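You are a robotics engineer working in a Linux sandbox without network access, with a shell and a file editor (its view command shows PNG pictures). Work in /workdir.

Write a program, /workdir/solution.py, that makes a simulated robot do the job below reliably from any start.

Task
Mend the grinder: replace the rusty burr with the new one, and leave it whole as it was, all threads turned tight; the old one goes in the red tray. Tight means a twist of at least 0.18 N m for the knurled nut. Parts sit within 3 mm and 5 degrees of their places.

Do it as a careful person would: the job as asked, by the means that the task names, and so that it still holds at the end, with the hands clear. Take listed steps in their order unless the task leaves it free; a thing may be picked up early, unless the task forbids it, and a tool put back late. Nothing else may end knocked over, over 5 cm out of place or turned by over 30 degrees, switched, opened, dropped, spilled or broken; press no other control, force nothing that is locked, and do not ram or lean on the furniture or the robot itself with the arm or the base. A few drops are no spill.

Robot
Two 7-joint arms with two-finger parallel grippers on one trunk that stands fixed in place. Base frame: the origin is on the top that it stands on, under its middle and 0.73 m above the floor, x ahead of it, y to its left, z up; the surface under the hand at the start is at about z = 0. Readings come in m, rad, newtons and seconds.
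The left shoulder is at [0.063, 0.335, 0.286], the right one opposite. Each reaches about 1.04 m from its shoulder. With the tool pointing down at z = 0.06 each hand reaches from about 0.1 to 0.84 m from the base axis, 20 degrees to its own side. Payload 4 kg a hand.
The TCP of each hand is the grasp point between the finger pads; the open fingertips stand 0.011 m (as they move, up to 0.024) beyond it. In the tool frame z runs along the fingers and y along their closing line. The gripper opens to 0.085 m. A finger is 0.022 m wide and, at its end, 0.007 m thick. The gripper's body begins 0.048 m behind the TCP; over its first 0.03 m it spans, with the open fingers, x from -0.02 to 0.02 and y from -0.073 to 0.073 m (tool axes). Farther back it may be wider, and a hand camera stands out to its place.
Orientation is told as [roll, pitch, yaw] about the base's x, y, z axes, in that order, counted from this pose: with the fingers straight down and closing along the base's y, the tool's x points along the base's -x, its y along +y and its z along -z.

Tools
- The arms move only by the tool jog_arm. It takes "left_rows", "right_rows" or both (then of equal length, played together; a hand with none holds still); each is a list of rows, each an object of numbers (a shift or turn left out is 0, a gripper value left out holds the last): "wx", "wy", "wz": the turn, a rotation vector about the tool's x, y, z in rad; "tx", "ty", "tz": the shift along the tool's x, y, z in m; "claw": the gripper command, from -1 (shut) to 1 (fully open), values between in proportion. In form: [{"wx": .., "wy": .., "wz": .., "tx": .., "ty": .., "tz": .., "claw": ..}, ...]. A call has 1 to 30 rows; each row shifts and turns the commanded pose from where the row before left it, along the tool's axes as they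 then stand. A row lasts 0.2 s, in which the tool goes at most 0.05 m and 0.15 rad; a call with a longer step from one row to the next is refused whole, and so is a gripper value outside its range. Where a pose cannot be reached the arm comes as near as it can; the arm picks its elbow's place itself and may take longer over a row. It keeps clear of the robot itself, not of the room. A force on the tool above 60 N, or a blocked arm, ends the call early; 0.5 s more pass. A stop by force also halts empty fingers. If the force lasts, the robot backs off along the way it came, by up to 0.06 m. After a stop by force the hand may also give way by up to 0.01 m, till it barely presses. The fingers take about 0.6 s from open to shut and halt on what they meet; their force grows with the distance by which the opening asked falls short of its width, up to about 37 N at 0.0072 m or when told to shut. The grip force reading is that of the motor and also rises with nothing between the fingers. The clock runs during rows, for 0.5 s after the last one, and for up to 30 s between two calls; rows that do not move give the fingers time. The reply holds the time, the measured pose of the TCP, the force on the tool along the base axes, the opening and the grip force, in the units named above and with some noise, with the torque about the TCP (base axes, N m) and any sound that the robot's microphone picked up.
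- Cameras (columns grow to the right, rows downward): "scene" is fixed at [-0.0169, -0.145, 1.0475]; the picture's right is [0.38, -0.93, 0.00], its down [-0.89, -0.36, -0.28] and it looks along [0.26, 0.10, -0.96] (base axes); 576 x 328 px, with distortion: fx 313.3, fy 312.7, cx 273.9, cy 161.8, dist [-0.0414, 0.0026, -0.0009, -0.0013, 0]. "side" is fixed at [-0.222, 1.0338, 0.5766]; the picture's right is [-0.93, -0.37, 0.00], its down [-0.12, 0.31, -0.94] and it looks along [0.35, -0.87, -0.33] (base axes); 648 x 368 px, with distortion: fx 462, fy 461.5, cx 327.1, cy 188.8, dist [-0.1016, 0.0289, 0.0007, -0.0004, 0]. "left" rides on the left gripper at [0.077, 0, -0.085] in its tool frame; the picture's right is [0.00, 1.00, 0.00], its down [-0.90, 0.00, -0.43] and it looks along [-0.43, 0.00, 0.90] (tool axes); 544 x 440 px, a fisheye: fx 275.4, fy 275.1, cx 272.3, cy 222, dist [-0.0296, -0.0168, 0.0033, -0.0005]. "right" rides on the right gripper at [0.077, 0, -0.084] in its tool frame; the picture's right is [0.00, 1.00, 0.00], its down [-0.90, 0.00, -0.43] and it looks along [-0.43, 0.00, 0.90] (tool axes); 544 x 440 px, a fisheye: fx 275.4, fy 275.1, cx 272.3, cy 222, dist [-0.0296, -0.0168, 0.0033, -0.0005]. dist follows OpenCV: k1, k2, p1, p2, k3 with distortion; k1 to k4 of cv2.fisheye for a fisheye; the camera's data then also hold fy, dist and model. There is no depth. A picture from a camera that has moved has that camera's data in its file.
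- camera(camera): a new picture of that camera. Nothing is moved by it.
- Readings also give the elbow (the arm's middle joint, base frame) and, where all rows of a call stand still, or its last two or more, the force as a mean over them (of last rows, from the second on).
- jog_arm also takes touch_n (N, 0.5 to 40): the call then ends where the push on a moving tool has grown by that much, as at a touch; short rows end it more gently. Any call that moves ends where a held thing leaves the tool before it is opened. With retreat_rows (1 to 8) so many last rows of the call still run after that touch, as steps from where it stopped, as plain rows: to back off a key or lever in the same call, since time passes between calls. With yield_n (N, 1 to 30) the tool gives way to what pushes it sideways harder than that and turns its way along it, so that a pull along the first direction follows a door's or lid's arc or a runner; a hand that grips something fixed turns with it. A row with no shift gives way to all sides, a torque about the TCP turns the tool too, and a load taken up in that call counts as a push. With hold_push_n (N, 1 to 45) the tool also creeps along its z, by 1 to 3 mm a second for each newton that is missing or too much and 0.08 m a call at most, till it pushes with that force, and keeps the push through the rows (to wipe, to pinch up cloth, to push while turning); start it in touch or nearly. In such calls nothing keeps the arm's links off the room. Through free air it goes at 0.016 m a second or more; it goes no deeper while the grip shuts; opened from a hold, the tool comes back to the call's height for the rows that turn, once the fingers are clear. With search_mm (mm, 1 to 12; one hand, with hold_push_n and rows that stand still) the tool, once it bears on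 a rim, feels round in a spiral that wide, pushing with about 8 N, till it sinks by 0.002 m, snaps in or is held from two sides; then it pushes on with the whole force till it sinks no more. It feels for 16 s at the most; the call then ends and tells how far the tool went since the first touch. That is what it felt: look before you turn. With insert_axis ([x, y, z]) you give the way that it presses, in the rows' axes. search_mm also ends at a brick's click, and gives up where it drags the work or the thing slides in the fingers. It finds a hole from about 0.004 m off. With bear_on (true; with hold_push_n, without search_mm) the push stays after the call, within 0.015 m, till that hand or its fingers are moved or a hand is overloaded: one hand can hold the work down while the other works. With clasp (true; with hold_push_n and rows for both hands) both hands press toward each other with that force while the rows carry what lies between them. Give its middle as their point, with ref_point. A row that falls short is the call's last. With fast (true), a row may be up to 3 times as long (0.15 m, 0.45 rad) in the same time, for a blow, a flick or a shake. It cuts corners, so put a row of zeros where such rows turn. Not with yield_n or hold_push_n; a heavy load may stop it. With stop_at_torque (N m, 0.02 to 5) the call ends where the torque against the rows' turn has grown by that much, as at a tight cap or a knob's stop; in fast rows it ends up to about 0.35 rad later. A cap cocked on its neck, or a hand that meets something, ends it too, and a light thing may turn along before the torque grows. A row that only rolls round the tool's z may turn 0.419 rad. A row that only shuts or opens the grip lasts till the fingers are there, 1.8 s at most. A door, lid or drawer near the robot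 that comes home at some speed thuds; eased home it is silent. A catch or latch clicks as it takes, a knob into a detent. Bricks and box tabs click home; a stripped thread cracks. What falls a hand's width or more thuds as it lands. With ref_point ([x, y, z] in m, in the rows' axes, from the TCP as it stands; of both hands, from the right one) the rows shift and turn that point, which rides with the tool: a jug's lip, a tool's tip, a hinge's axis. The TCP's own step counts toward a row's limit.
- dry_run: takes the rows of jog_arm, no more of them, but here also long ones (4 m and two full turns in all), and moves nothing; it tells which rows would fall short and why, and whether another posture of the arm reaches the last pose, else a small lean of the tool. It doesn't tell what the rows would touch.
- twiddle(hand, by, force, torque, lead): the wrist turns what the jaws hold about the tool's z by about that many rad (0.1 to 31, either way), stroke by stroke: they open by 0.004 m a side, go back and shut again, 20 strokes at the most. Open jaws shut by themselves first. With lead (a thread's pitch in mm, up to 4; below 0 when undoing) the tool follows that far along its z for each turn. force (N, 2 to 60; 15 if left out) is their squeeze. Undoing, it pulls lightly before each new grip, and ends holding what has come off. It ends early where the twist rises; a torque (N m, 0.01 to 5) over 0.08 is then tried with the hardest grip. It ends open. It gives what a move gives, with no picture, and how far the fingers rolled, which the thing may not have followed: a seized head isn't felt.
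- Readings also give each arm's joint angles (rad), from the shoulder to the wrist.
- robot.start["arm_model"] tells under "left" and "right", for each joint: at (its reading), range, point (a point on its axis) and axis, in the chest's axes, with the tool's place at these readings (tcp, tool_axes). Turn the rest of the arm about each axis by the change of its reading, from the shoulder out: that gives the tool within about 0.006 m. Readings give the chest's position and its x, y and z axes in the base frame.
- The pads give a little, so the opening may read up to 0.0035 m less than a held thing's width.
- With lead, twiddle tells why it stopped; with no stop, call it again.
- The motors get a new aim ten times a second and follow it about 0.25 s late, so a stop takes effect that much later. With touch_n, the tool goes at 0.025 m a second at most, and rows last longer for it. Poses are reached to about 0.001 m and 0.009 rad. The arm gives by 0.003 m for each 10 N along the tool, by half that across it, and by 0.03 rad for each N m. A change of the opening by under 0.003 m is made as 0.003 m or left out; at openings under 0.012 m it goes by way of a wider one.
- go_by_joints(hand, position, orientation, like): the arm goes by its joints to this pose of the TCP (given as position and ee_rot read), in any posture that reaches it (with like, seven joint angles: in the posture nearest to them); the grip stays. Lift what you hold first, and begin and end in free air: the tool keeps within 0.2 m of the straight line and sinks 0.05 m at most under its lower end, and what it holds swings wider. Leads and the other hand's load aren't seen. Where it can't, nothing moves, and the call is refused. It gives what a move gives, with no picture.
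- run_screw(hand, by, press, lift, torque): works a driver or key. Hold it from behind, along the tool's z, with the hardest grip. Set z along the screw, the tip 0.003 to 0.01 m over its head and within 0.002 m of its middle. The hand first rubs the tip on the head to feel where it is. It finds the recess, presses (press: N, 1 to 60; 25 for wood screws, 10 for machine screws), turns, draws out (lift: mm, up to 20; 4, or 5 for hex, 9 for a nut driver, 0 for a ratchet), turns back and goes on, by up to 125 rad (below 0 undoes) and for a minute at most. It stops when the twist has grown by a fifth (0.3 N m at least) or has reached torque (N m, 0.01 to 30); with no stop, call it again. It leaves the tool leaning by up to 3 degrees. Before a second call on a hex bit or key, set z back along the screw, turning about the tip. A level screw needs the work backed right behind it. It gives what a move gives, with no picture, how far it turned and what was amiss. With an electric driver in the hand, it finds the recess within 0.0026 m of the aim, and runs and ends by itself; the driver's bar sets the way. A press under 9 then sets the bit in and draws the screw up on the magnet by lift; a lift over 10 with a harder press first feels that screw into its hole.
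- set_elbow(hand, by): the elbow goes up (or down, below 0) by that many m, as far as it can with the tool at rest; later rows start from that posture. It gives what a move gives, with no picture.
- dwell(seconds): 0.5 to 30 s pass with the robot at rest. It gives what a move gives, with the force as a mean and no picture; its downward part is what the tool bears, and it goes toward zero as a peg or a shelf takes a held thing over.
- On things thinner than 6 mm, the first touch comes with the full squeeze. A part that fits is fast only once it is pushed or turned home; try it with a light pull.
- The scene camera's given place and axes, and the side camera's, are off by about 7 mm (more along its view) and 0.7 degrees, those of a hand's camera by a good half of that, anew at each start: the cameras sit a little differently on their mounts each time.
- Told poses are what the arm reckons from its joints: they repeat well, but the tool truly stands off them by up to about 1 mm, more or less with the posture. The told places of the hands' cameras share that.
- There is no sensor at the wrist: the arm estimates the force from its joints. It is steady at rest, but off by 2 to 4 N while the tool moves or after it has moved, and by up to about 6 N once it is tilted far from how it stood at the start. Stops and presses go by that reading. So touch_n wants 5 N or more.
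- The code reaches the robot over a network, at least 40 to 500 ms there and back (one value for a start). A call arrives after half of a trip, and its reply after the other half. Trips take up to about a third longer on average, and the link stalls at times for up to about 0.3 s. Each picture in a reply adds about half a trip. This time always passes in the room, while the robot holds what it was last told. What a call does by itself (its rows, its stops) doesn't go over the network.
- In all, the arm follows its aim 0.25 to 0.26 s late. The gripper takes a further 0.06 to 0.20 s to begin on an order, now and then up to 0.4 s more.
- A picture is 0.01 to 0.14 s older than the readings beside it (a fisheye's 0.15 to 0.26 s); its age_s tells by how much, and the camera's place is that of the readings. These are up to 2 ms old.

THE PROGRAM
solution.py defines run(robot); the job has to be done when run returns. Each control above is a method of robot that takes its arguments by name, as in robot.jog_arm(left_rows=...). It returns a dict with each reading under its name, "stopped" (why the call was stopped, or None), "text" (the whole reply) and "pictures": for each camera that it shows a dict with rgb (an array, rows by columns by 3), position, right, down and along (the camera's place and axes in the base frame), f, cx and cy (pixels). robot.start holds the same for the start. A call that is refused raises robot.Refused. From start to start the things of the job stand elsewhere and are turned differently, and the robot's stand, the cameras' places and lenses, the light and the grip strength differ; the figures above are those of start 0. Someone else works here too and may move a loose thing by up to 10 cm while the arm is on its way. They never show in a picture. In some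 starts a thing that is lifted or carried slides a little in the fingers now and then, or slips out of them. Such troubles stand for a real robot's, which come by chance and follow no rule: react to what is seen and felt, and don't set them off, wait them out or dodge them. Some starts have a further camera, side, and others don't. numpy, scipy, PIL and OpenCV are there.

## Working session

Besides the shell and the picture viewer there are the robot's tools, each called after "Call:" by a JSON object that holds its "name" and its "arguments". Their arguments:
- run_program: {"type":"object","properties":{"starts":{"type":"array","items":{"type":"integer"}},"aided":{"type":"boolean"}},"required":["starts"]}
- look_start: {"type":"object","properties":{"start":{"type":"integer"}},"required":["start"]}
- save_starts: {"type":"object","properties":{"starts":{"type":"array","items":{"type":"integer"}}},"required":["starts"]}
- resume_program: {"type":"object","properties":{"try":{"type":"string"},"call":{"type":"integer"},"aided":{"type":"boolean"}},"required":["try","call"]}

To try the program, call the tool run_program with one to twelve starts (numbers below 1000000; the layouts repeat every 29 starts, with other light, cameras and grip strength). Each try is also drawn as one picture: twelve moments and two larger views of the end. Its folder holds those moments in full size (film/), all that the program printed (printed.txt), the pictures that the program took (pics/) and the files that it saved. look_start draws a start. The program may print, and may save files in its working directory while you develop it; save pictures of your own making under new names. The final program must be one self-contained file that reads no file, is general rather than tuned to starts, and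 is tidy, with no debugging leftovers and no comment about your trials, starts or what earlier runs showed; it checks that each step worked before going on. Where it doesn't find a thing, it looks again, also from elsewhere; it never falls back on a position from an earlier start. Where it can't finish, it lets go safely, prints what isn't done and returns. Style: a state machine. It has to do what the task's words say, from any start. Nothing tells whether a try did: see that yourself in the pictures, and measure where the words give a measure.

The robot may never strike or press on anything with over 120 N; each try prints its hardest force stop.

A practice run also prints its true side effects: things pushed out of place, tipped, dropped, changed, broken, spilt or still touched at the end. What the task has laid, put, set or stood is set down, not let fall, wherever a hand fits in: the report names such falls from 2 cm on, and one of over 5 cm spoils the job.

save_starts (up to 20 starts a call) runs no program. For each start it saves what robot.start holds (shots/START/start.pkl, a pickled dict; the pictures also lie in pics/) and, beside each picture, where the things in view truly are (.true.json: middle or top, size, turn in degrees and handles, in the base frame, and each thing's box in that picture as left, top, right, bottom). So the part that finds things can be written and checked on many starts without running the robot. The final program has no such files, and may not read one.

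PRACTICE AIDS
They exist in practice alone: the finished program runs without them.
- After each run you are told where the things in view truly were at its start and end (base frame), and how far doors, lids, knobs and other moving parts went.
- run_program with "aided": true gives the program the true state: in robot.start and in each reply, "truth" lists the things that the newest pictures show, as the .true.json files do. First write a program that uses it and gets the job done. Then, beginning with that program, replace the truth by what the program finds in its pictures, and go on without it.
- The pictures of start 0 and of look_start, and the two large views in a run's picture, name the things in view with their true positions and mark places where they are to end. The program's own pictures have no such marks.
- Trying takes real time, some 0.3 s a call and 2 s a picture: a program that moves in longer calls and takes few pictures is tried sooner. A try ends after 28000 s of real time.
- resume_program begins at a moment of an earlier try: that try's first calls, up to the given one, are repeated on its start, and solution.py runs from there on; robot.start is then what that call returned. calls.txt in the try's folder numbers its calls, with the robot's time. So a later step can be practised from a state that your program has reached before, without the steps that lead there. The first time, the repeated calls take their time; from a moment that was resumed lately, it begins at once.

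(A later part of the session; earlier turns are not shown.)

```bash
cd /workdir; head -42 runs/009_start3/printed.txt | grep -E "^  #[0-9]+ [0-9]+s|^[=a-z]" | cut -c1-200
```

```text
== survey held=None top=nut call 0
  #1 4s jog_12  [361.9, -284.3, 368.9] [0.0, 0.0, 0.0] F[1.0, 0.1, 0.2] Tz0.02 g85.2 q[2.0, 1.2, 2.3]
== calibrate held=None top=nut call 1
  #2 7s jog_12  [316.2, -27.9, 239.6] [0.1, 42.0, -70.0] F[-1.6, -1.0, -3.1] Tz-0.16 g60.5 q[2.5, 1.8, 1.5]
  #4 8s jog_2  [318.4, -29.5, 240.8] [0.1, 42.0, -69.9] F[-0.9, -0.7, -3.2] Tz-0.11 g60.5 q[2.5, 1.8, 1.5]
  #6 9s jog_2  [317.9, -29.8, 209.6] [0.0, 42.0, -69.9] F[-1.3, -0.9, -2.0] Tz-0.28 g60.5 q[2.6, 1.9, 1.5]
  #8 11s jog_7  [319.4, -29.5, 259.8] [-0.2, 0.2, -70.2] F[0.9, -0.9, -0.2] Tz0.0 g60.5 q[3.1, 1.7, 0.4]
  #10 12s jog_2  [319.8, -29.9, 240.9] [0.2, 0.0, -70.2] F[-0.5, 0.5, -0.5] Tz-0.01 g60.5 q[3.1, 1.7, 0.4] >>right hand out of reach, approached as far as the arm can: row 1 (row 1: joint 1 at its end
  #12 15s jog_12  [321.2, -31.3, 225.8] [-0.5, 0.8, -136.9] F[1.4, -0.8, -0.5] Tz0.07 g60.5 q[3.1, 1.5, -0.9] >>right hand out of reach, approached as far as the arm can: row 9 (row 9: joint 1 at its 
  #14 17s jog_15  [319.8, -31.9, 223.8] [-0.6, 0.3, -178.5] F[-0.7, -0.8, 0.1] Tz0.02 g60.5 q[3.1, 1.6, -1.6] >>right hand out of reach, approached as far as the arm can: row 6 (row 6: joint 1 at its 
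camera mount [-3.1 -1.3  2.3] mm, [-0.19  0.38 -0.24] degrees, support 0.69
== unscrew held=None top=nut call 15
  #16 19s jog_1  [319.7, -31.7, 223.8] [-0.6, 0.3, -178.4] F[-0.6, -0.6, 0.1] Tz0.02 g36.4 q[3.1, 1.6, -1.6]
  #17 20s jog_3  [320.0, -32.0, 223.3] [-0.4, -0.2, 122.8] F[0.0, -0.6, -0.2] Tz0.07 g36.4 q[3.1, 1.7, -2.6]
  #18 21s jog_4  [320.0, -31.4, 222.0] [-0.4, -0.2, 123.1] F[-0.7, -0.2, -0.5] Tz-0.02 g36.4 q[3.1, 1.7, -2.6] >>right hand out of reach, approached as far as the arm can: row 1 (row 1: joint 1 at its
  #19 22s jog_2  [320.4, -31.3, 218.3] [-0.7, -0.6, 122.6] F[-1.0, -1.1, -0.9] Tz0.0 g36.4 q[3.1, 1.6, -2.6] >>right hand out of reach, approached as far as the arm can: row 1 (row 1: joint 1 at its e
  #20 23s jog_2  [321.5, -31.2, 217.6] [-1.1, -0.4, 122.6] F[0.2, -0.3, -0.4] Tz-0.03 g36.4 q[3.1, 1.6, -2.6] >>right hand out of reach, approached as far as the arm can: row 1 (row 1: joint 1 at its 
  #21 23s jog_2  [321.6, -30.0, 215.5] [-1.1, -0.4, 122.6] F[0.8, 1.1, -0.7] Tz-0.03 g36.4 q[3.1, 1.7, -2.6] >>right hand out of reach, approached as far as the arm can: row 1 (row 1: joint 1 at its e
  #22 24s jog_2  [322.0, -30.4, 214.0] [-1.1, -0.4, 122.6] F[0.4, -0.8, -0.7] Tz-0.02 g36.4 q[3.1, 1.6, -2.6] >>right hand out of reach, approached as far as the arm can: row 1 (row 1: joint 1 at its 
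```

```bash
cd /workdir; sed -n '/^== fit held=crank/,$p' runs/009_start5/printed.txt | cut -c1-210 | sed -E 's/jog_//; s/, /,/g' | head -150
```

```text
== fit held=crank top=lid call 257
  #258 448s 5  [182.0,17.6,226.5] [0.2,42.2,-59.8] F[4.1,-1.6,0.0] Tz0.24 g20.8 q[-0.1,-0.8,2.0]
  #259 450s 5  [306.3,76.3,227.8] [0.3,42.2,-70.0] F[3.0,-0.6,1.9] Tz0.29 g20.8 q[0.1,-0.7,1.8]
  #260 v043 grinder crank[0.291,0.118,0.219] y110.0 t0;
   .find r0.0106 [303.3,82.0,199.5] su0.79 x1.030
   .gauge [-1.1,-0.6,-1.0]
  #261 452s 2  [304.2,75.3,209.0] [-0.3,41.5,-70.4] F[2.8,-2.2,-0.2] Tz-0.03 g20.8 q[0.1,-0.7,1.8]
  #262 453s 2  [305.0,75.8,209.3] [0.4,42.0,-69.4] F[4.2,-1.2,0.3] Tz0.23 g20.8 q[0.1,-0.7,1.8]
  #263 454s 2  [304.8,75.7,209.9] [-0.3,41.9,-70.4] F[2.4,-0.1,1.0] Tz0.06 g20.8 q[0.1,-0.7,1.8]
  #264 v044 grinder crank[0.29,0.118,0.201] y110.0 t0;
   .find r0.0106 [302.2,81.6,181.4] su0.73 x1.030
   .gauge [-1.2,-0.6,-1.1]
  #265 459s 17 {'touch_n': 5} [304.6,76.0,193.8] [-0.3,41.9,-70.4] F[2.3,-2.6,2.1] Tz0.07 g20.8 q[0.1,-0.7,1.8]
  #266 460s 3 {'touch_n': 7} [304.9,75.9,183.7] [-0.4,41.9,-70.5] F[3.1,0.1,0.3] Tz0.32 g20.8 q[0.1,-0.7,1.9]
  #267 463s 10 {'touch_n': 5} [305.1,75.7,179.3] [-0.3,41.9,-70.4] F[3.4,-0.3,0.1] Tz0.39 g20.8 q[0.1,-0.7,1.9] TOUCH
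  #268 464s dwel {'seconds': 0.5} [305.1,75.8,179.3] [-0.3,41.9,-70.4] F[3.6,-0.2,0.0] Tz0.39 g20.8 q[0.1,-0.7,1.9]
  #269 466s 1  [305.1,75.8,179.3] [-0.3,41.9,-70.4] F[3.5,0.0,-0.3] Tz0.39 g43.1 q[0.1,-0.7,1.9]
  #270 467s 3  [304.9,76.3,199.7] [-0.2,41.9,-70.4] F[5.6,-0.8,-1.1] Tz0.3 g43.1 q[0.1,-0.7,1.8]
  #271 468s 2  [301.6,81.0,215.0] [0.3,41.9,-69.5] F[4.3,-1.0,-0.5] Tz0.32 g60.1 q[0.1,-0.7,1.8]
  #272 v045 grinder crank[0.289,0.118,0.168] y110.0 t4;
   .find r0.055 [302.1,81.6,0.0] su0.93 x0.996
   .find r0.0106 [301.8,81.9,150.0] su0.73 x1.066
crank is on,0.4 mm off the axis
== turn_crank held=None top=crank call 272
  #273 470s 2  [302.4,81.6,214.7] [-0.2,42.3,-70.2] F[3.2,-2.9,1.6] Tz0.22 g60.1 q[0.1,-0.7,1.8]
  #274 v046
   .find r0.055 [302.2,81.6,0.0] su0.92 x0.996
   .crank_heading 109.6 163
  #275 472s 1  [302.6,81.9,227.5] [-0.2,42.3,-70.3] F[2.9,1.7,3.5] Tz0.2 g60.1 q[0.1,-0.7,1.8]
  #276 474s 7  [301.8,82.6,226.2] [-0.2,0.1,-70.1] F[-1.7,-0.3,-0.3] Tz0.04 g43.1 q[1.0,-0.1,0.8]
  #277 475s 2  [302.2,81.3,217.3] [0.3,0.2,-70.6] F[0.5,0.7,-0.4] Tz0.04 g43.1 q[1.0,-0.1,0.8]
  #278 476s 3  [302.3,81.0,177.9] [-0.1,-0.4,-70.6] F[1.2,-1.4,-1.4] Tz0.0 g43.1 q[1.0,-0.1,0.8]
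  #279 478s 2  [302.1,81.9,177.1] [-0.1,-0.3,-70.6] F[0.2,-1.7,-1.9] Tz-0.03 g43.1 q[1.0,-0.1,0.8]
  #280 479s 1  [302.5,81.9,177.0] [-0.1,0.2,-70.6] F[1.7,0.5,0.1] Tz0.03 g20.8 q[0.9,-0.1,0.8]
  #281 480s 1  [302.5,81.9,176.8] [0.0,0.1,-66.4] F[1.4,-1.2,-0.2] Tz0.08 g20.8 q[0.9,-0.1,0.9]
  #282 481s 1  [302.2,81.8,177.3] [0.0,0.1,-66.4] F[1.4,-0.7,-0.8] Tz0.05 g43.1 q[0.9,-0.1,0.9]
  #283 483s 2  [301.8,82.2,227.0] [0.1,0.1,-66.4] F[1.5,-2.2,1.2] Tz0.0 g43.1 q[0.9,-0.2,0.9]
  #284 485s 7  [302.7,81.5,226.6] [-0.1,41.7,-70.3] F[5.1,-0.5,2.0] Tz0.18 g60.1 q[0.1,-0.6,1.8]
  #285 486s 2  [301.5,81.7,214.7] [-0.3,42.2,-69.9] F[3.7,-0.6,1.7] Tz0.09 g60.1 q[0.1,-0.6,1.8]
  #286 v047 ring burr[0.302,0.082,0.082] y114.0 t0; grinder crank[0.287,0.117,0.168] y113.0 t4;
   .find r0.055 [302.2,81.8,0.0] su0.90 x0.998
   .crank_heading 113.2 167
== pick_up held=None top=crank call 286
  #287 488s 1  [301.7,81.2,227.1] [-0.2,42.1,-69.8] F[2.4,-1.7,-0.2] Tz0.02 g60.1 q[0.1,-0.6,1.8]
  #288 490s 5  [256.6,-42.1,227.2] [0.0,42.1,-70.3] F[4.3,0.6,-0.3] Tz0.4 g48.0 q[-0.3,-0.7,2.1]
  #289 492s 5  [256.8,-43.6,90.0] [-0.3,42.0,-70.1] F[3.7,0.1,1.2] Tz0.19 g48.0 q[-0.2,-0.8,2.6]
  #290 v048
   .find r0.0128 [253.6,-35.3,0.0] su0.88 x0.938
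  #291 494s 4  [256.2,-42.4,47.5] [0.3,41.9,-69.7] F[3.7,-0.6,-0.3] Tz0.15 g48.0 q[-0.3,-0.9,2.7]
  #292 496s 4 {'touch_n': 12} [256.5,-42.2,29.5] [0.4,41.9,-69.7] F[3.5,1.1,2.7] Tz0.31 g48.0 q[-0.3,-0.9,2.7]
  #293 497s 1  [257.3,-41.9,29.5] [0.3,41.9,-69.7] F[2.6,1.1,1.6] Tz0.34 g26.4 q[-0.3,-0.9,2.7]
  #294 v049 knurled nut[0.255,-0.035,0.008] y-133.0 t0;
   .find r0.0128 [254.1,-35.2,0.3] su0.95 x0.935
   .gauge [-0.3,-0.6,-0.2]
  #295 499s 3  [257.1,-41.8,58.9] [0.4,41.9,-69.6] F[5.6,-0.6,-0.8] Tz0.35 g26.4 q[-0.3,-0.9,2.6]
== fit held=nut top=crank call 295
  #296 501s 5  [256.9,-42.3,228.5] [0.4,41.9,-69.6] F[3.2,-1.1,-0.8] Tz0.11 g26.4 q[-0.3,-0.7,2.1]
  #297 503s 5  [305.8,75.0,228.0] [0.0,41.8,-70.2] F[3.0,-1.9,-1.8] Tz0.07 g26.4 q[0.1,-0.7,1.8]
  #298 v050 knurled nut[0.303,0.082,0.206] y-133.0 t0;
   .find r0.0128 [303.0,81.5,198.6] su0.86 x0.928
   .gauge [-0.2,-0.5,-0.2]
  #299 505s 2  [305.1,74.4,210.3] [0.0,42.3,-69.8] F[2.5,-1.7,0.3] Tz0.11 g26.4 q[0.1,-0.7,1.8]
  #300 v051 knurled nut[0.302,0.082,0.189] y-132.0 t0;
   .find r0.0128 [301.5,81.5,180.9] su0.57 x0.944
   .gauge [-0.1,-0.8,-0.1]
  #301 509s 14 {'touch_n': 5} [305.5,74.7,201.0] [-0.1,42.3,-69.8] F[3.8,-1.4,0.7] Tz0.32 g26.4 q[0.1,-0.7,1.8] TOUCH
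  #302 510s dwel {'seconds': 0.5} [305.5,74.7,201.0] [-0.1,42.3,-69.8] F[3.9,-1.4,0.6] Tz0.33 g26.4 q[0.1,-0.7,1.8]
  #303 512s 1  [305.4,74.7,200.9] [-0.1,42.3,-69.8] F[3.7,-1.6,0.4] Tz0.31 g48.4 q[0.1,-0.7,1.8]
  #304 513s 3  [305.0,74.2,220.9] [0.0,42.3,-69.7] F[3.3,0.0,1.2] Tz0.19 g48.4 q[0.1,-0.7,1.8]
  #305 514s 2  [302.1,81.4,214.9] [-0.1,41.8,-70.2] F[4.6,-0.8,1.4] Tz0.39 g60.5 q[0.1,-0.7,1.8]
  #306 v052 knurled nut[0.302,0.082,0.179] y-133.0 t0;
   .find r0.055 [302.3,81.7,0.0] su0.92 x0.998
   .find r0.0128 [302.2,81.5,171.0] su0.87 x0.938
nut is on,0.2 mm off the axis
== screw_on held=None top=nut call 306
  #307 516s 1  [301.7,81.4,227.7] [0.0,41.8,-70.2] F[4.0,-1.0,-0.1] Tz0.23 g60.5 q[0.1,-0.6,1.8]
  #308 518s 7  [303.4,82.4,226.4] [-0.2,0.2,-70.1] F[-0.7,-1.3,-0.8] Tz-0.04 g60.5 q[0.9,-0.1,0.8]
  #309 520s 1  [303.4,82.3,226.2] [-0.2,0.2,-70.1] F[-0.7,-1.3,-0.7] Tz-0.04 g36.3 q[0.9,-0.1,0.8]
  #310 524s 9  [301.9,82.7,227.1] [0.2,-0.1,90.1] F[2.2,-1.8,0.4] Tz-0.15 g36.3 q[1.8,1.6,-1.8]
  #311 525s 3  [303.4,81.3,198.7] [-0.3,0.2,90.2] F[-0.5,-0.3,-0.4] Tz0.03 g36.3 q[1.8,1.5,-1.8]
  #312 526s 2  [302.0,81.9,198.8] [-0.1,-0.3,90.2] F[-0.1,-1.6,-0.7] Tz0.09 g36.3 q[1.8,1.5,-1.8]
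  #313 v053
   .nut_height 171.27
  #314 531s 11  [301.9,82.0,199.4] [0.2,0.1,-15.4] F[1.4,-1.4,-1.5] Tz-0.01 g36.3 q[0.4,-1.3,1.1]
  #315 532s 2  [302.2,81.8,198.9] [0.0,0.0,-15.6] F[1.0,-1.3,-0.9] Tz0.02 g36.3 q[0.4,-1.3,1.1]
  #316 534s 1  [302.6,81.7,198.9] [0.2,0.1,-15.7] F[1.7,2.2,1.4] Tz0.06 g26.4 q[0.4,-1.3,1.1]
  #317 534s 1  [302.6,81.8,198.9] [0.1,0.1,-15.7] F[1.0,-0.4,3.9] Tz0.05 g26.4 q[0.4,-1.3,1.1]
  #318 540s 14 {'stop_at_torque': 0.45} [302.6,81.7,197.3] [0.0,0.0,40.5] F[1.7,-1.8,-1.3] Tz0.03 g25.7 q[1.8,1.7,-2.6]
  #319 541s 1  [302.5,81.7,197.3] [0.0,0.0,40.6] F[0.2,-1.0,-1.3] Tz0.02 g36.0 q[1.8,1.7,-2.6]
  #320 v054 knurled nut[0.302,0.082,0.178] y-68.0 t0;
   .nut_height 170.21
  #321 546s 13  [302.4,81.8,197.0] [0.0,0.0,-19.6] F[-0.7,-1.5,-0.2] Tz0.0 g36.0 q[0.4,-1.5,1.0]
  #322 548s 2  [302.1,81.5,198.4] [0.0,0.0,-19.7] F[1.0,-0.7,-0.8] Tz0.0 g36.0 q[0.4,-1.5,1.0]
  #323 549s 1  [302.2,81.8,198.4] [0.1,0.0,-19.7] F[1.6,1.1,-1.0] Tz0.03 g26.7 q[0.4,-1.5,1.0]
  #324 550s 1  [302.2,81.8,198.4] [0.1,0.0,-19.7] F[0.8,2.1,0.6] Tz0.01 g26.7 q[0.4,-1.5,1.0]
  #325 555s 14 {'stop_at_torque': 0.45} [302.6,81.7,197.3] [0.0,0.0,36.7] F[0.1,-1.6,3.4] Tz0.02 g26.7 q[1.8,1.7,-2.6]
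  #326 556s 1  [302.2,81.7,196.0] [0.0,0.0,36.8] F[-0.3,-1.9,0.2] Tz-0.03 g35.7 q[1.8,1.7,-2.6]
  #327 v055 knurled nut[0.302,0.082,0.177] y-11.0 t0;
   .nut_height 169.27
  #328 562s 13  [302.7,81.1,196.9] [0.1,-0.1,-20.7] F[1.4,-4.0,-0.4] Tz0.08 g35.7 q[0.4,-1.4,1.0]
  #329 563s 2  [301.7,82.0,197.4] [-0.4,0.3,-21.0] F[-0.3,-2.1,-1.1] Tz0.17 g35.7 q[0.4,-1.4,1.0]
  #330 564s 1  [301.8,82.1,197.5] [-0.4,0.3,-21.0] F[0.4,-2.1,-0.9] Tz0.11 g26.7 q[0.4,-1.4,1.0]
  #331 565s 1  [301.8,82.1,197.4] [-0.4,0.3,-21.0] F[0.3,-2.8,1.5] Tz0.11 g26.7 q[0.4,-1.4,1.0]
  #332 570s 14 {'stop_at_torque': 0.45} [301.9,81.5,196.3] [-0.3,0.0,34.9] F[2.8,-8.3,2.2] Tz0.01 g26.4 q[1.8,1.7,-2.7]
  #333 572s 1  [301.8,81.6,196.2] [-0.1,-0.1,34.7] F[1.3,-2.0,1.3] Tz0.05 g36.3 q[1.8,1.7,-2.7]
  #334 v056 knurled nut[0.302,0.082,0.176] y43.0 t0;
   .nut_height 168.18
  #335 578s 13  [302.7,81.7,194.8] [-0.2,0.2,-19.7] F[-0.9,-1.8,-1.3] Tz-0.14 g36.3 q[0.4,-1.4,1.0]
  #336 579s 2  [300.7,82.1,196.8] [-0.2,0.2,-19.7] F[1.3,-2.0,-0.6] Tz-0.09 g36.3 q[0.4,-1.4,1.0]
  #337 581s 2  [302.3,81.7,196.9] [0.2,-0.2,-19.8] F[1.1,-0.8,-1.5] Tz-0.05 g36.3 q[0.4,-1.4,1.0]
  #338 582s 1  [302.3,82.0,196.9] [0.2,-0.2,-19.8] F[1.3,0.1,-1.1] Tz-0.03 g26.4 q[0.4,-1.4,1.0]
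  #339 583s 1  [302.3,82.0,196.9] [0.2,-0.2,-19.8] F[1.1,-1.0,1.2] Tz-0.03 g26.4 q[0.4,-1.4,1.0]
  #340 589s 14 {'stop_at_torque': 0.45} [302.1,81.3,195.1] [0.0,-0.1,36.7] F[1.7,-4.2,1.9] Tz-0.06 g25.7 q[1.8,1.6,-2.7]
  #341 590s 1  [302.2,81.2,194.2] [0.0,-0.1,36.7] F[-0.2,-2.4,-1.4] Tz0.02 g36.0 q[1.8,1.6,-2.7]
  #342 v057 knurled nut[0.302,0.082,0.175] y108.0 t0;
   .nut_height 167.25
  #343 596s 13  [303.2,82.2,195.0] [0.2,-0.3,-19.4] F[1.4,-2.7,0.4] Tz0.15 g36.0 q[0.4,-1.4,1.0]
  #344 597s 2  [301.1,81.4,195.6] [-0.2,0.1,-19.4] F[2.4,-1.1,0.0] Tz0.04 g36.0 q[0.4,-1.4,1.0]
  #345 598s 2  [302.4,81.9,195.7] [-0.2,0.1,-19.4] F[1.3,-0.7,-0.4] Tz0.03 g36.0 q[0.4,-1.4,1.0]
  #346 599s 1  [302.4,81.9,195.8] [-0.2,0.1,-19.4] F[1.3,-0.6,0.0] Tz0.04 g26.7 q[0.4,-1.4,1.0]
  #347 600s 1  [302.4,81.9,195.8] [-0.2,0.0,-19.4] F[1.2,-1.0,2.3] Tz0.04 g26.7 q[0.4,-1.4,1.0]
  #348 606s 14 {'stop_at_torque': 0.45} [302.5,81.7,194.5] [0.0,-0.1,36.7] F[1.5,-3.8,1.1] Tz0.05 g26.7 q[1.8,1.7,-2.6]
  #349 607s 1  [302.2,81.6,193.3] [0.0,0.0,36.9] F[1.1,-2.5,-0.5] Tz0.01 g36.0 q[1.8,1.7,-2.6]
  #350 v058 knurled nut[0.302,0.082,0.174] y164.0 t0;
   .nut_height 166.09
  #351 612s 13  [302.0,81.6,192.8] [0.1,0.1,-21.3] F[1.1,-0.7,-0.4] Tz0.11 g36.0 q[0.4,-1.5,0.9]
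  #352 613s 2  [302.4,81.2,195.2] [0.2,0.0,-21.4] F[1.0,-1.0,-1.4] Tz-0.06 g36.0 q[0.4,-1.5,0.9]
  #353 615s 2  [301.7,82.4,195.1] [-0.2,-0.3,-21.4] F[0.7,-1.3,0.3] Tz-0.11 g36.0 q[0.4,-1.5,0.9]
  #354 616s 2  [302.0,81.3,194.0] [0.2,0.1,-21.4] F[0.9,-0.8,0.1] Tz-0.1 g36.0 q[0.4,-1.5,0.9]
  #355 617s 1  [302.2,81.8,194.0] [0.3,0.0,-21.4] F[0.2,-0.6,-0.8] Tz0.01 g26.4 q[0.4,-1.5,0.9]
  #356 618s 1  [302.2,81.8,194.1] [0.3,0.0,-21.4] F[-0.1,-1.2,1.6] Tz0.03 g26.4 q[0.4,-1.5,0.9]
  #357 623s 14 {'stop_at_torque': 0.45} [302.4,81.7,192.7] [0.1,-0.1,34.9] F[1.2,-7.1,-0.7] Tz0.11 g25.7 q[1.8,1.7,-2.6]
  #358 625s 1  [302.4,81.9,192.8] [0.0,-0.2,35.1] F[1.3,-1.6,1.2] Tz0.04 g36.0 q[1.8,1.7,-2.6]
  #359 v059 grinder crank[0.287,0.117,0.168] y113.0 t3; knurled nut[0.302,0.082,0.173] y-144.0 t0;
   .nut_height 164.54
  #360 628s 4  [303.1,81.9,192.6] [0.3,0.0,112.8] F[0.4,-1.5,-1.1] Tz-0.06 g36.0 q[1.5,0.8,-1.8]
  #361 629s 2  [301.5,81.5,192.7] [-0.2,-0.1,112.4] F[1.5,-2.8,-0.2] Tz-0.03 g36.0 q[1.6,0.8,-1.8]
  #362 630s 2  [301.5,81.5,192.6] [-0.2,-0.1,112.4] F[1.5,-2.9,-0.2] Tz-0.04 g36.0 q[1.6,0.8,-1.8]
  #363 631s 2  [302.6,82.1,192.5] [0.3,0.0,113.0] F[1.7,-1.4,-0.6] Tz0.02 g36.0 q[1.5,0.8,-1.8]
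  #364 633s 1  [302.6,82.1,192.6] [0.2,0.0,112.9] F[1.2,-2.0,-0.1] Tz-0.03 g26.0 q[1.5,0.8,-1.8]
  #365 634s 1  [302.6,82.1,192.6] [0.2,-0.1,112.9] F[0.9,-2.3,1.8] Tz-0.02 g26.0 q[1.5,0.8,-1.8]
  #366 636s 5 {'stop_at_torque': 0.45} [302.7,82.0,192.3] [0.0,0.2,35.0] F[1.6,-2.9,0.3] Tz-0.12 g26.0 q[1.8,1.6,-2.7]
  #367 637s 1  [302.6,81.9,191.0] [0.0,0.3,35.0] F[1.3,0.0,-2.5] Tz-0.09 g36.0 q[1.8,1.6,-2.7]
  #368 v060 grinder crank[0.287,0.117,0.169] y113.0 t3; knurled nut[0.302,0.082,0.173] y141.0 t0;
   .nut_height 164.90
  #369 641s 8  [302.8,81.6,192.1] [0.3,-0.1,-138.8] F[0.9,-2.3,-0.5] Tz0.16 g36.0 q[0.6,-0.7,-0.7]
  #370 642s 2  [301.7,82.3,192.7] [-0.3,-0.2,-138.9] F[0.5,-1.4,1.0] Tz0.05 g36.0 q[0.6,-0.7,-0.7]
  #371 644s 2  [302.0,81.4,192.5] [-0.1,0.3,-138.9] F[2.9,-0.7,0.0] Tz-0.04 g36.0 q[0.6,-0.7,-0.7]
  #372 645s 1  [302.0,81.4,192.5] [-0.1,0.3,-139.0] F[2.9,-0.8,0.0] Tz-0.03 g26.4 q[0.6,-0.7,-0.7]
  #373 646s 1  [302.0,81.4,192.5] [-0.1,0.3,-139.0] F[3.0,-0.8,0.0] Tz-0.04 g26.4 q[0.6,-0.7,-0.7]
```

```bash
cd /workdir; sed -n '/#374 /,/#410 /p' runs/009_start5/printed.txt | cut -c1-330 | sed -E 's/jog_//; s/, /,/g' | head -50; sed -n '/^== unscrew/,/^== put_aside/p' runs/009_start5/printed.txt | sed -E 's/jog_//; s/, /,/g' | cut -c1-130 | sed -n '1,14p;36,48p'
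```

```text
  #374 649s 9 {'stop_at_torque': 0.45} [302.7,82.0,192.0] [0.0,-0.3,37.2] F[1.7,-2.1,-0.8] Tz0.13 g26.0 q[1.8,1.6,-2.6]
  #375 651s 1  [302.8,82.0,192.0] [0.1,-0.3,37.2] F[0.9,-1.2,0.2] Tz0.06 g36.0 q[1.8,1.6,-2.7]
  #376 v061 grinder crank[0.288,0.116,0.17] y113.0 t1; knurled nut[0.302,0.082,0.172] y-36.0 t0;
   .nut_height 164.03
== tighten held=None top=nut call 376
  #377 654s 8  [303.2,82.0,191.8] [-0.1,0.0,-141.9] F[0.7,-3.5,-2.1] Tz0.04 g36.0 q[0.6,-0.7,-0.8]
  #378 656s 2  [301.9,81.9,191.4] [-0.1,-0.1,-142.2] F[1.4,-1.7,-2.1] Tz0.05 g36.0 q[0.6,-0.7,-0.8]
  #379 672s twid {'hand': 'right','by': 6.283185307179586,'force': 25,'torque': 0.3,'lead': 1.25} [302.6,81.8,191.2] [0.2,0.0,152.7] F[1.4,-1.8,-0.2] Tz0.04 g38.7 q[0.8,-0.4,-1.7] STOP:fingers rolled: 1.745 | strokes: 3 | stopped: the twist at the wrist rose to the torque asked for >>fingers rolled: 1.745 | strokes: 
== inspect held=None top=nut call 379
  #380 674s 1  [302.6,81.7,191.2] [0.2,0.0,152.7] F[1.3,-1.9,-0.2] Tz0.04 g35.7 q[0.8,-0.4,-1.7]
  #381 675s 3  [302.4,82.6,191.9] [0.4,0.1,97.9] F[0.6,-2.2,-0.4] Tz0.06 g35.7 q[1.3,0.4,-2.3]
  #382 676s 2  [302.1,81.5,191.3] [-0.1,0.0,98.1] F[1.1,-1.4,-0.5] Tz0.05 g35.7 q[1.3,0.4,-2.3]
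  #383 v062 hopper lid[0.302,0.082,0.14] y114.0 t0; grinder crank[0.288,0.116,0.17] y113.0 t0; knurled nut[0.302,0.082,0.172] y-158.0 t0;
   .nut_height 163.94
nut +0.3 mm from its first height
  #384 678s 1  [302.0,81.5,227.3] [-0.2,0.0,98.2] F[1.6,-0.9,-1.1] Tz-0.06 g35.7 q[1.3,0.4,-2.3]
  #385 682s 23  [301.6,81.3,227.2] [20.1,25.7,4.7] F[4.2,-1.8,-0.1] Tz0.05 g59.5 q[1.4,1.6,-3.1] >>right hand out of reach,approached as far as the arm can: row 14 (row 14: joint 6,7 at its end (1 is at the shoulder); short by 0.001 m and 0.105 rad)
  #386 683s 10  [301.7,79.2,225.8] [20.2,25.8,4.2] F[3.8,-0.1,0.1] Tz0.06 g59.5 q[1.4,1.6,-3.1] >>right hand out of reach,approached as far as the arm can: row 1 (row 1: joint 6,7 at its end (1 is at the shoulder); short by 0.001 m and 0.122 rad)
  #387 684s 7  [301.7,78.4,224.6] [20.6,26.0,4.0] F[3.2,-1.3,-0.9] Tz0.02 g59.5 q[1.4,1.6,-3.1] >>right hand out of reach,approached as far as the arm can: row 1 (row 1: joint 6,7 at its end (1 is at the shoulder); short by 0.001 m and 0.122 rad)
  #388 685s 7  [301.2,78.0,224.9] [20.5,26.3,3.6] F[1.3,-1.2,0.1] Tz-0.03 g59.5 q[1.4,1.6,-3.1] >>right hand out of reach,approached as far as the arm can: row 1 (row 1: joint 6,7 at its end (1 is at the shoulder); short by 0.001 m and 0.122 rad)
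  #389 686s 7  [301.6,77.1,224.0] [20.5,26.3,3.1] F[3.2,-1.8,1.0] Tz0.06 g59.5 q[1.4,1.6,-3.1] >>right hand out of reach,approached as far as the arm can: row 1 (row 1: joint 6,7 at its end (1 is at the shoulder); short by 0.001 m and 0.122 rad)
  #390 687s 7  [301.6,77.2,223.9] [20.5,26.3,3.1] F[3.3,-1.8,1.0] Tz0.07 g59.5 q[1.4,1.6,-3.1] >>right hand out of reach,approached as far as the arm can: row 1 (row 1: joint 6,7 at its end (1 is at the shoulder); short by 0.001 m and 0.122 rad)
inspect: the arm does not get to its pose
== recover held=None top=nut call 390
  #391 688s 1  [301.5,77.2,224.0] [20.5,26.3,3.1] F[3.2,-1.8,1.0] Tz0.06 g59.5 q[1.4,1.6,-3.1]
== inspect held=None top=nut call 391
  #392 689s 11  [300.8,76.0,223.1] [20.5,26.3,2.6] F[4.3,-2.0,1.8] Tz0.04 g59.5 q[1.4,1.6,-3.1] >>right hand out of reach,approached as far as the arm can: row 1 (row 1: joint 6,7 at its end (1 is at the shoulder); short by 0.001 m and 0.122 rad)
  #393 691s 1  [301.0,76.0,223.0] [20.5,26.3,2.6] F[4.3,-1.9,1.8] Tz0.04 g35.7 q[1.4,1.6,-3.1]
  #394 692s 1  [301.4,75.4,223.6] [29.2,16.4,25.4] F[1.1,-0.7,-0.7] Tz-0.05 g35.7 q[1.4,1.3,-2.7]
  #395 694s 6  [302.3,81.8,191.8] [-0.2,0.0,25.5] F[2.0,-1.3,0.5] Tz0.01 g35.7 q[1.8,1.6,-2.9]
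  #396 v063
   .nut_height 163.21
nut -0.4 mm from its first height
  #397 696s 1  [301.7,81.5,227.2] [-0.1,0.0,25.5] F[0.8,-0.8,-2.3] Tz-0.02 g35.7 q[1.8,1.6,-2.9]
  #398 697s 14  [301.9,81.1,226.4] [6.6,8.7,4.5] F[0.6,-2.9,-1.0] Tz-0.18 g59.5 q[1.6,1.9,-3.1] >>right hand out of reach,approached as far as the arm can: row 4 (row 4: joint 6,7 at its end (1 is at the shoulder); short by 0.001 m and 0.122 rad)
  #399 698s 11  [301.9,81.2,226.7] [6.6,8.7,4.5] F[0.5,-3.0,-1.0] Tz-0.19 g59.5 q[1.6,1.9,-3.1] >>right hand out of reach,approached as far as the arm can: row 1 (row 1: joint 6,7 at its end (1 is at the shoulder); short by 0.001 m and 0.122 rad)
  #400 699s 8  [302.5,79.8,225.9] [7.1,8.9,4.1] F[1.8,-2.1,0.7] Tz-0.13 g59.5 q[1.6,1.9,-3.1] >>right hand out of reach,approached as far as the arm can: row 1 (row 1: joint 6,7 at its end (1 is at the shoulder); short by 0.001 m and 0.122 rad)
  #401 700s 8  [302.0,79.5,225.9] [7.1,8.8,3.6] F[1.8,-2.3,0.8] Tz-0.14 g59.5 q[1.6,1.9,-3.1] >>right hand out of reach,approached as far as the arm can: row 1 (row 1: joint 6,7 at its end (1 is at the shoulder); short by 0.001 m and 0.122 rad)
  #402 701s 8  [302.3,78.4,225.9] [7.6,9.1,3.7] F[0.6,-2.4,-0.1] Tz-0.27 g59.5 q[1.6,1.9,-3.1] >>right hand out of reach,approached as far as the arm can: row 1 (row 1: joint 6,7 at its end (1 is at the shoulder); short by 0.001 m and 0.122 rad)
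  #403 702s 8  [301.5,77.9,224.7] [7.6,9.0,3.2] F[1.3,-0.5,0.4] Tz-0.2 g59.5 q[1.6,1.9,-3.1] >>right hand out of reach,approached as far as the arm can: row 1 (row 1: joint 6,7 at its end (1 is at the shoulder); short by 0.001 m and 0.122 rad)
inspect: the arm does not get to its pose
== recover held=None top=nut call 403
  #404 704s 1  [301.5,77.9,224.8] [7.6,9.1,3.2] F[1.2,-0.5,0.4] Tz-0.2 g59.5 q[1.6,1.9,-3.1]
== inspect held=None top=nut call 404
  #405 704s 11  [302.1,76.4,224.6] [7.6,9.1,3.2] F[1.0,-0.5,0.4] Tz-0.16 g59.5 q[1.6,1.9,-3.1] >>right hand out of reach,approached as far as the arm can: row 1 (row 1: joint 6,7 at its end (1 is at the shoulder); short by 0.001 m and 0.122 rad)
  #406 706s 1  [302.1,76.5,224.6] [7.6,9.0,2.7] F[2.0,-1.1,-0.2] Tz-0.12 g35.7 q[1.6,1.9,-3.1]
  #407 707s 2  [302.1,76.9,224.6] [10.9,5.5,26.7] F[2.7,-1.8,0.9] Tz-0.04 g35.7 q[1.7,1.7,-2.7]
  #408 709s 4  [302.0,81.5,192.3] [-0.1,0.0,26.4] F[0.6,-2.2,0.1] Tz0.07 g35.7 q[1.8,1.8,-2.8]
  #409 v064
   .nut_height 163.42
== unscrew held=None top=nut call 15
  #16 25s 1  [303.5,82.8,219.7] [0.0,-0.2,118.3] F[0.8,-0.6,0.7] Tz0.04 g36.3 q[1.7,1.1,-1.6]
  #17 27s 3  [303.4,82.2,220.0] [0.0,0.0,55.2] F[2.0,0.0,-0.1] Tz0.0 g36.3 q[1.8,1.6,-2.4]
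  #18 28s 3  [302.0,82.1,191.8] [0.1,0.0,55.5] F[1.2,-1.5,-2.1] Tz-0.01 g36.3 q[1.8,1.6,-2.4]
  #19 v008
   .nut_height 163.64
  #20 30s 1  [302.6,81.9,192.1] [0.0,0.0,55.4] F[1.4,-2.9,-1.2] Tz0.04 g26.7 q[1.8,1.6,-2.4]
  #21 35s 14  [302.6,82.0,193.2] [0.0,0.0,-1.0] F[1.2,-0.5,-3.3] Tz0.12 g26.7 q[0.4,-1.5,1.3]
  #22 36s 1  [302.6,82.0,193.2] [0.0,0.0,-1.1] F[2.1,-0.1,-1.8] Tz0.1 g35.7 q[0.4,-1.5,1.3]
  #23 40s 10  [301.9,82.1,192.7] [0.0,-0.3,133.7] F[0.0,-1.8,1.7] Tz-0.01 g35.7 q[1.8,1.5,-1.0]
  #24 42s 1  [302.5,82.1,193.0] [0.0,-0.4,133.8] F[0.7,-1.4,0.5] Tz-0.07 g26.0 q[1.8,1.5,-1.0]
  #25 46s 14  [302.8,82.2,194.0] [0.0,-0.1,77.7] F[-0.3,-3.0,-2.3] Tz-0.02 g25.7 q[0.4,-1.7,2.6]
  #26 48s 1  [302.6,82.1,194.1] [0.0,0.0,77.6] F[0.4,-2.2,0.1] Tz0.0 g36.0 q[0.4,-1.7,2.6]
  #27 52s 13  [302.4,82.0,194.2] [0.2,0.1,139.2] F[1.8,-2.2,0.4] Tz-0.01 g36.0 q[1.8,1.5,-1.0]
  #49 113s 14  [302.7,82.4,199.7] [0.0,-0.2,80.9] F[1.3,-1.4,0.2] Tz-0.06 g26.0 q[0.4,-1.7,2.6]
  #50 114s 1  [302.6,82.4,199.8] [0.0,-0.2,80.8] F[1.3,-0.6,-4.7] Tz-0.04 g26.0 q[0.4,-1.7,2.6]
  #51 116s 1  [302.6,82.4,199.7] [-0.1,-0.2,80.8] F[1.2,-1.6,-0.7] Tz-0.05 g26.0 q[0.4,-1.7,2.6]
  #52 117s 1  [302.7,82.4,199.8] [0.1,-0.1,80.8] F[0.8,-0.9,0.8] Tz-0.07 g36.0 q[0.4,-1.7,2.6]
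  #53 122s 13  [302.0,82.9,200.4] [-0.3,-0.2,138.8] F[0.9,-1.2,-0.5] Tz-0.15 g36.0 q[1.8,1.5,-1.0]
  #54 123s 1  [302.3,82.5,199.9] [-0.1,-0.2,139.0] F[1.0,-1.6,-0.7] Tz-0.17 g26.7 q[1.8,1.5,-1.0]
  #55 128s 14  [302.3,82.1,200.8] [0.1,0.0,83.1] F[1.1,-1.6,-1.4] Tz0.09 g26.7 q[0.4,-1.7,2.6]
  #56 129s 1  [302.2,82.1,202.6] [0.1,0.1,82.9] F[1.2,-2.1,-2.7] Tz0.08 g26.7 q[0.4,-1.7,2.6]
  #57 131s 6 {'touch_n': 6} [302.4,82.1,207.7] [0.1,0.1,82.9] F[1.7,-1.6,-1.7] Tz0.07 g26.7 q[0.4,-1.7,2.7]
  #58 133s 4  [302.3,82.3,237.9] [0.1,0.1,82.9] F[0.9,-2.4,-1.5] Tz-0.03 g26.7 q[0.4,-1.7,2.7]
  #59 135s 7  [302.2,82.2,238.2] [0.0,0.1,-70.5] F[1.0,-2.1,-0.1] Tz0.16 g26.7 q[1.3,0.3,1.0]
== put_aside held=nut top=crank call 59
```

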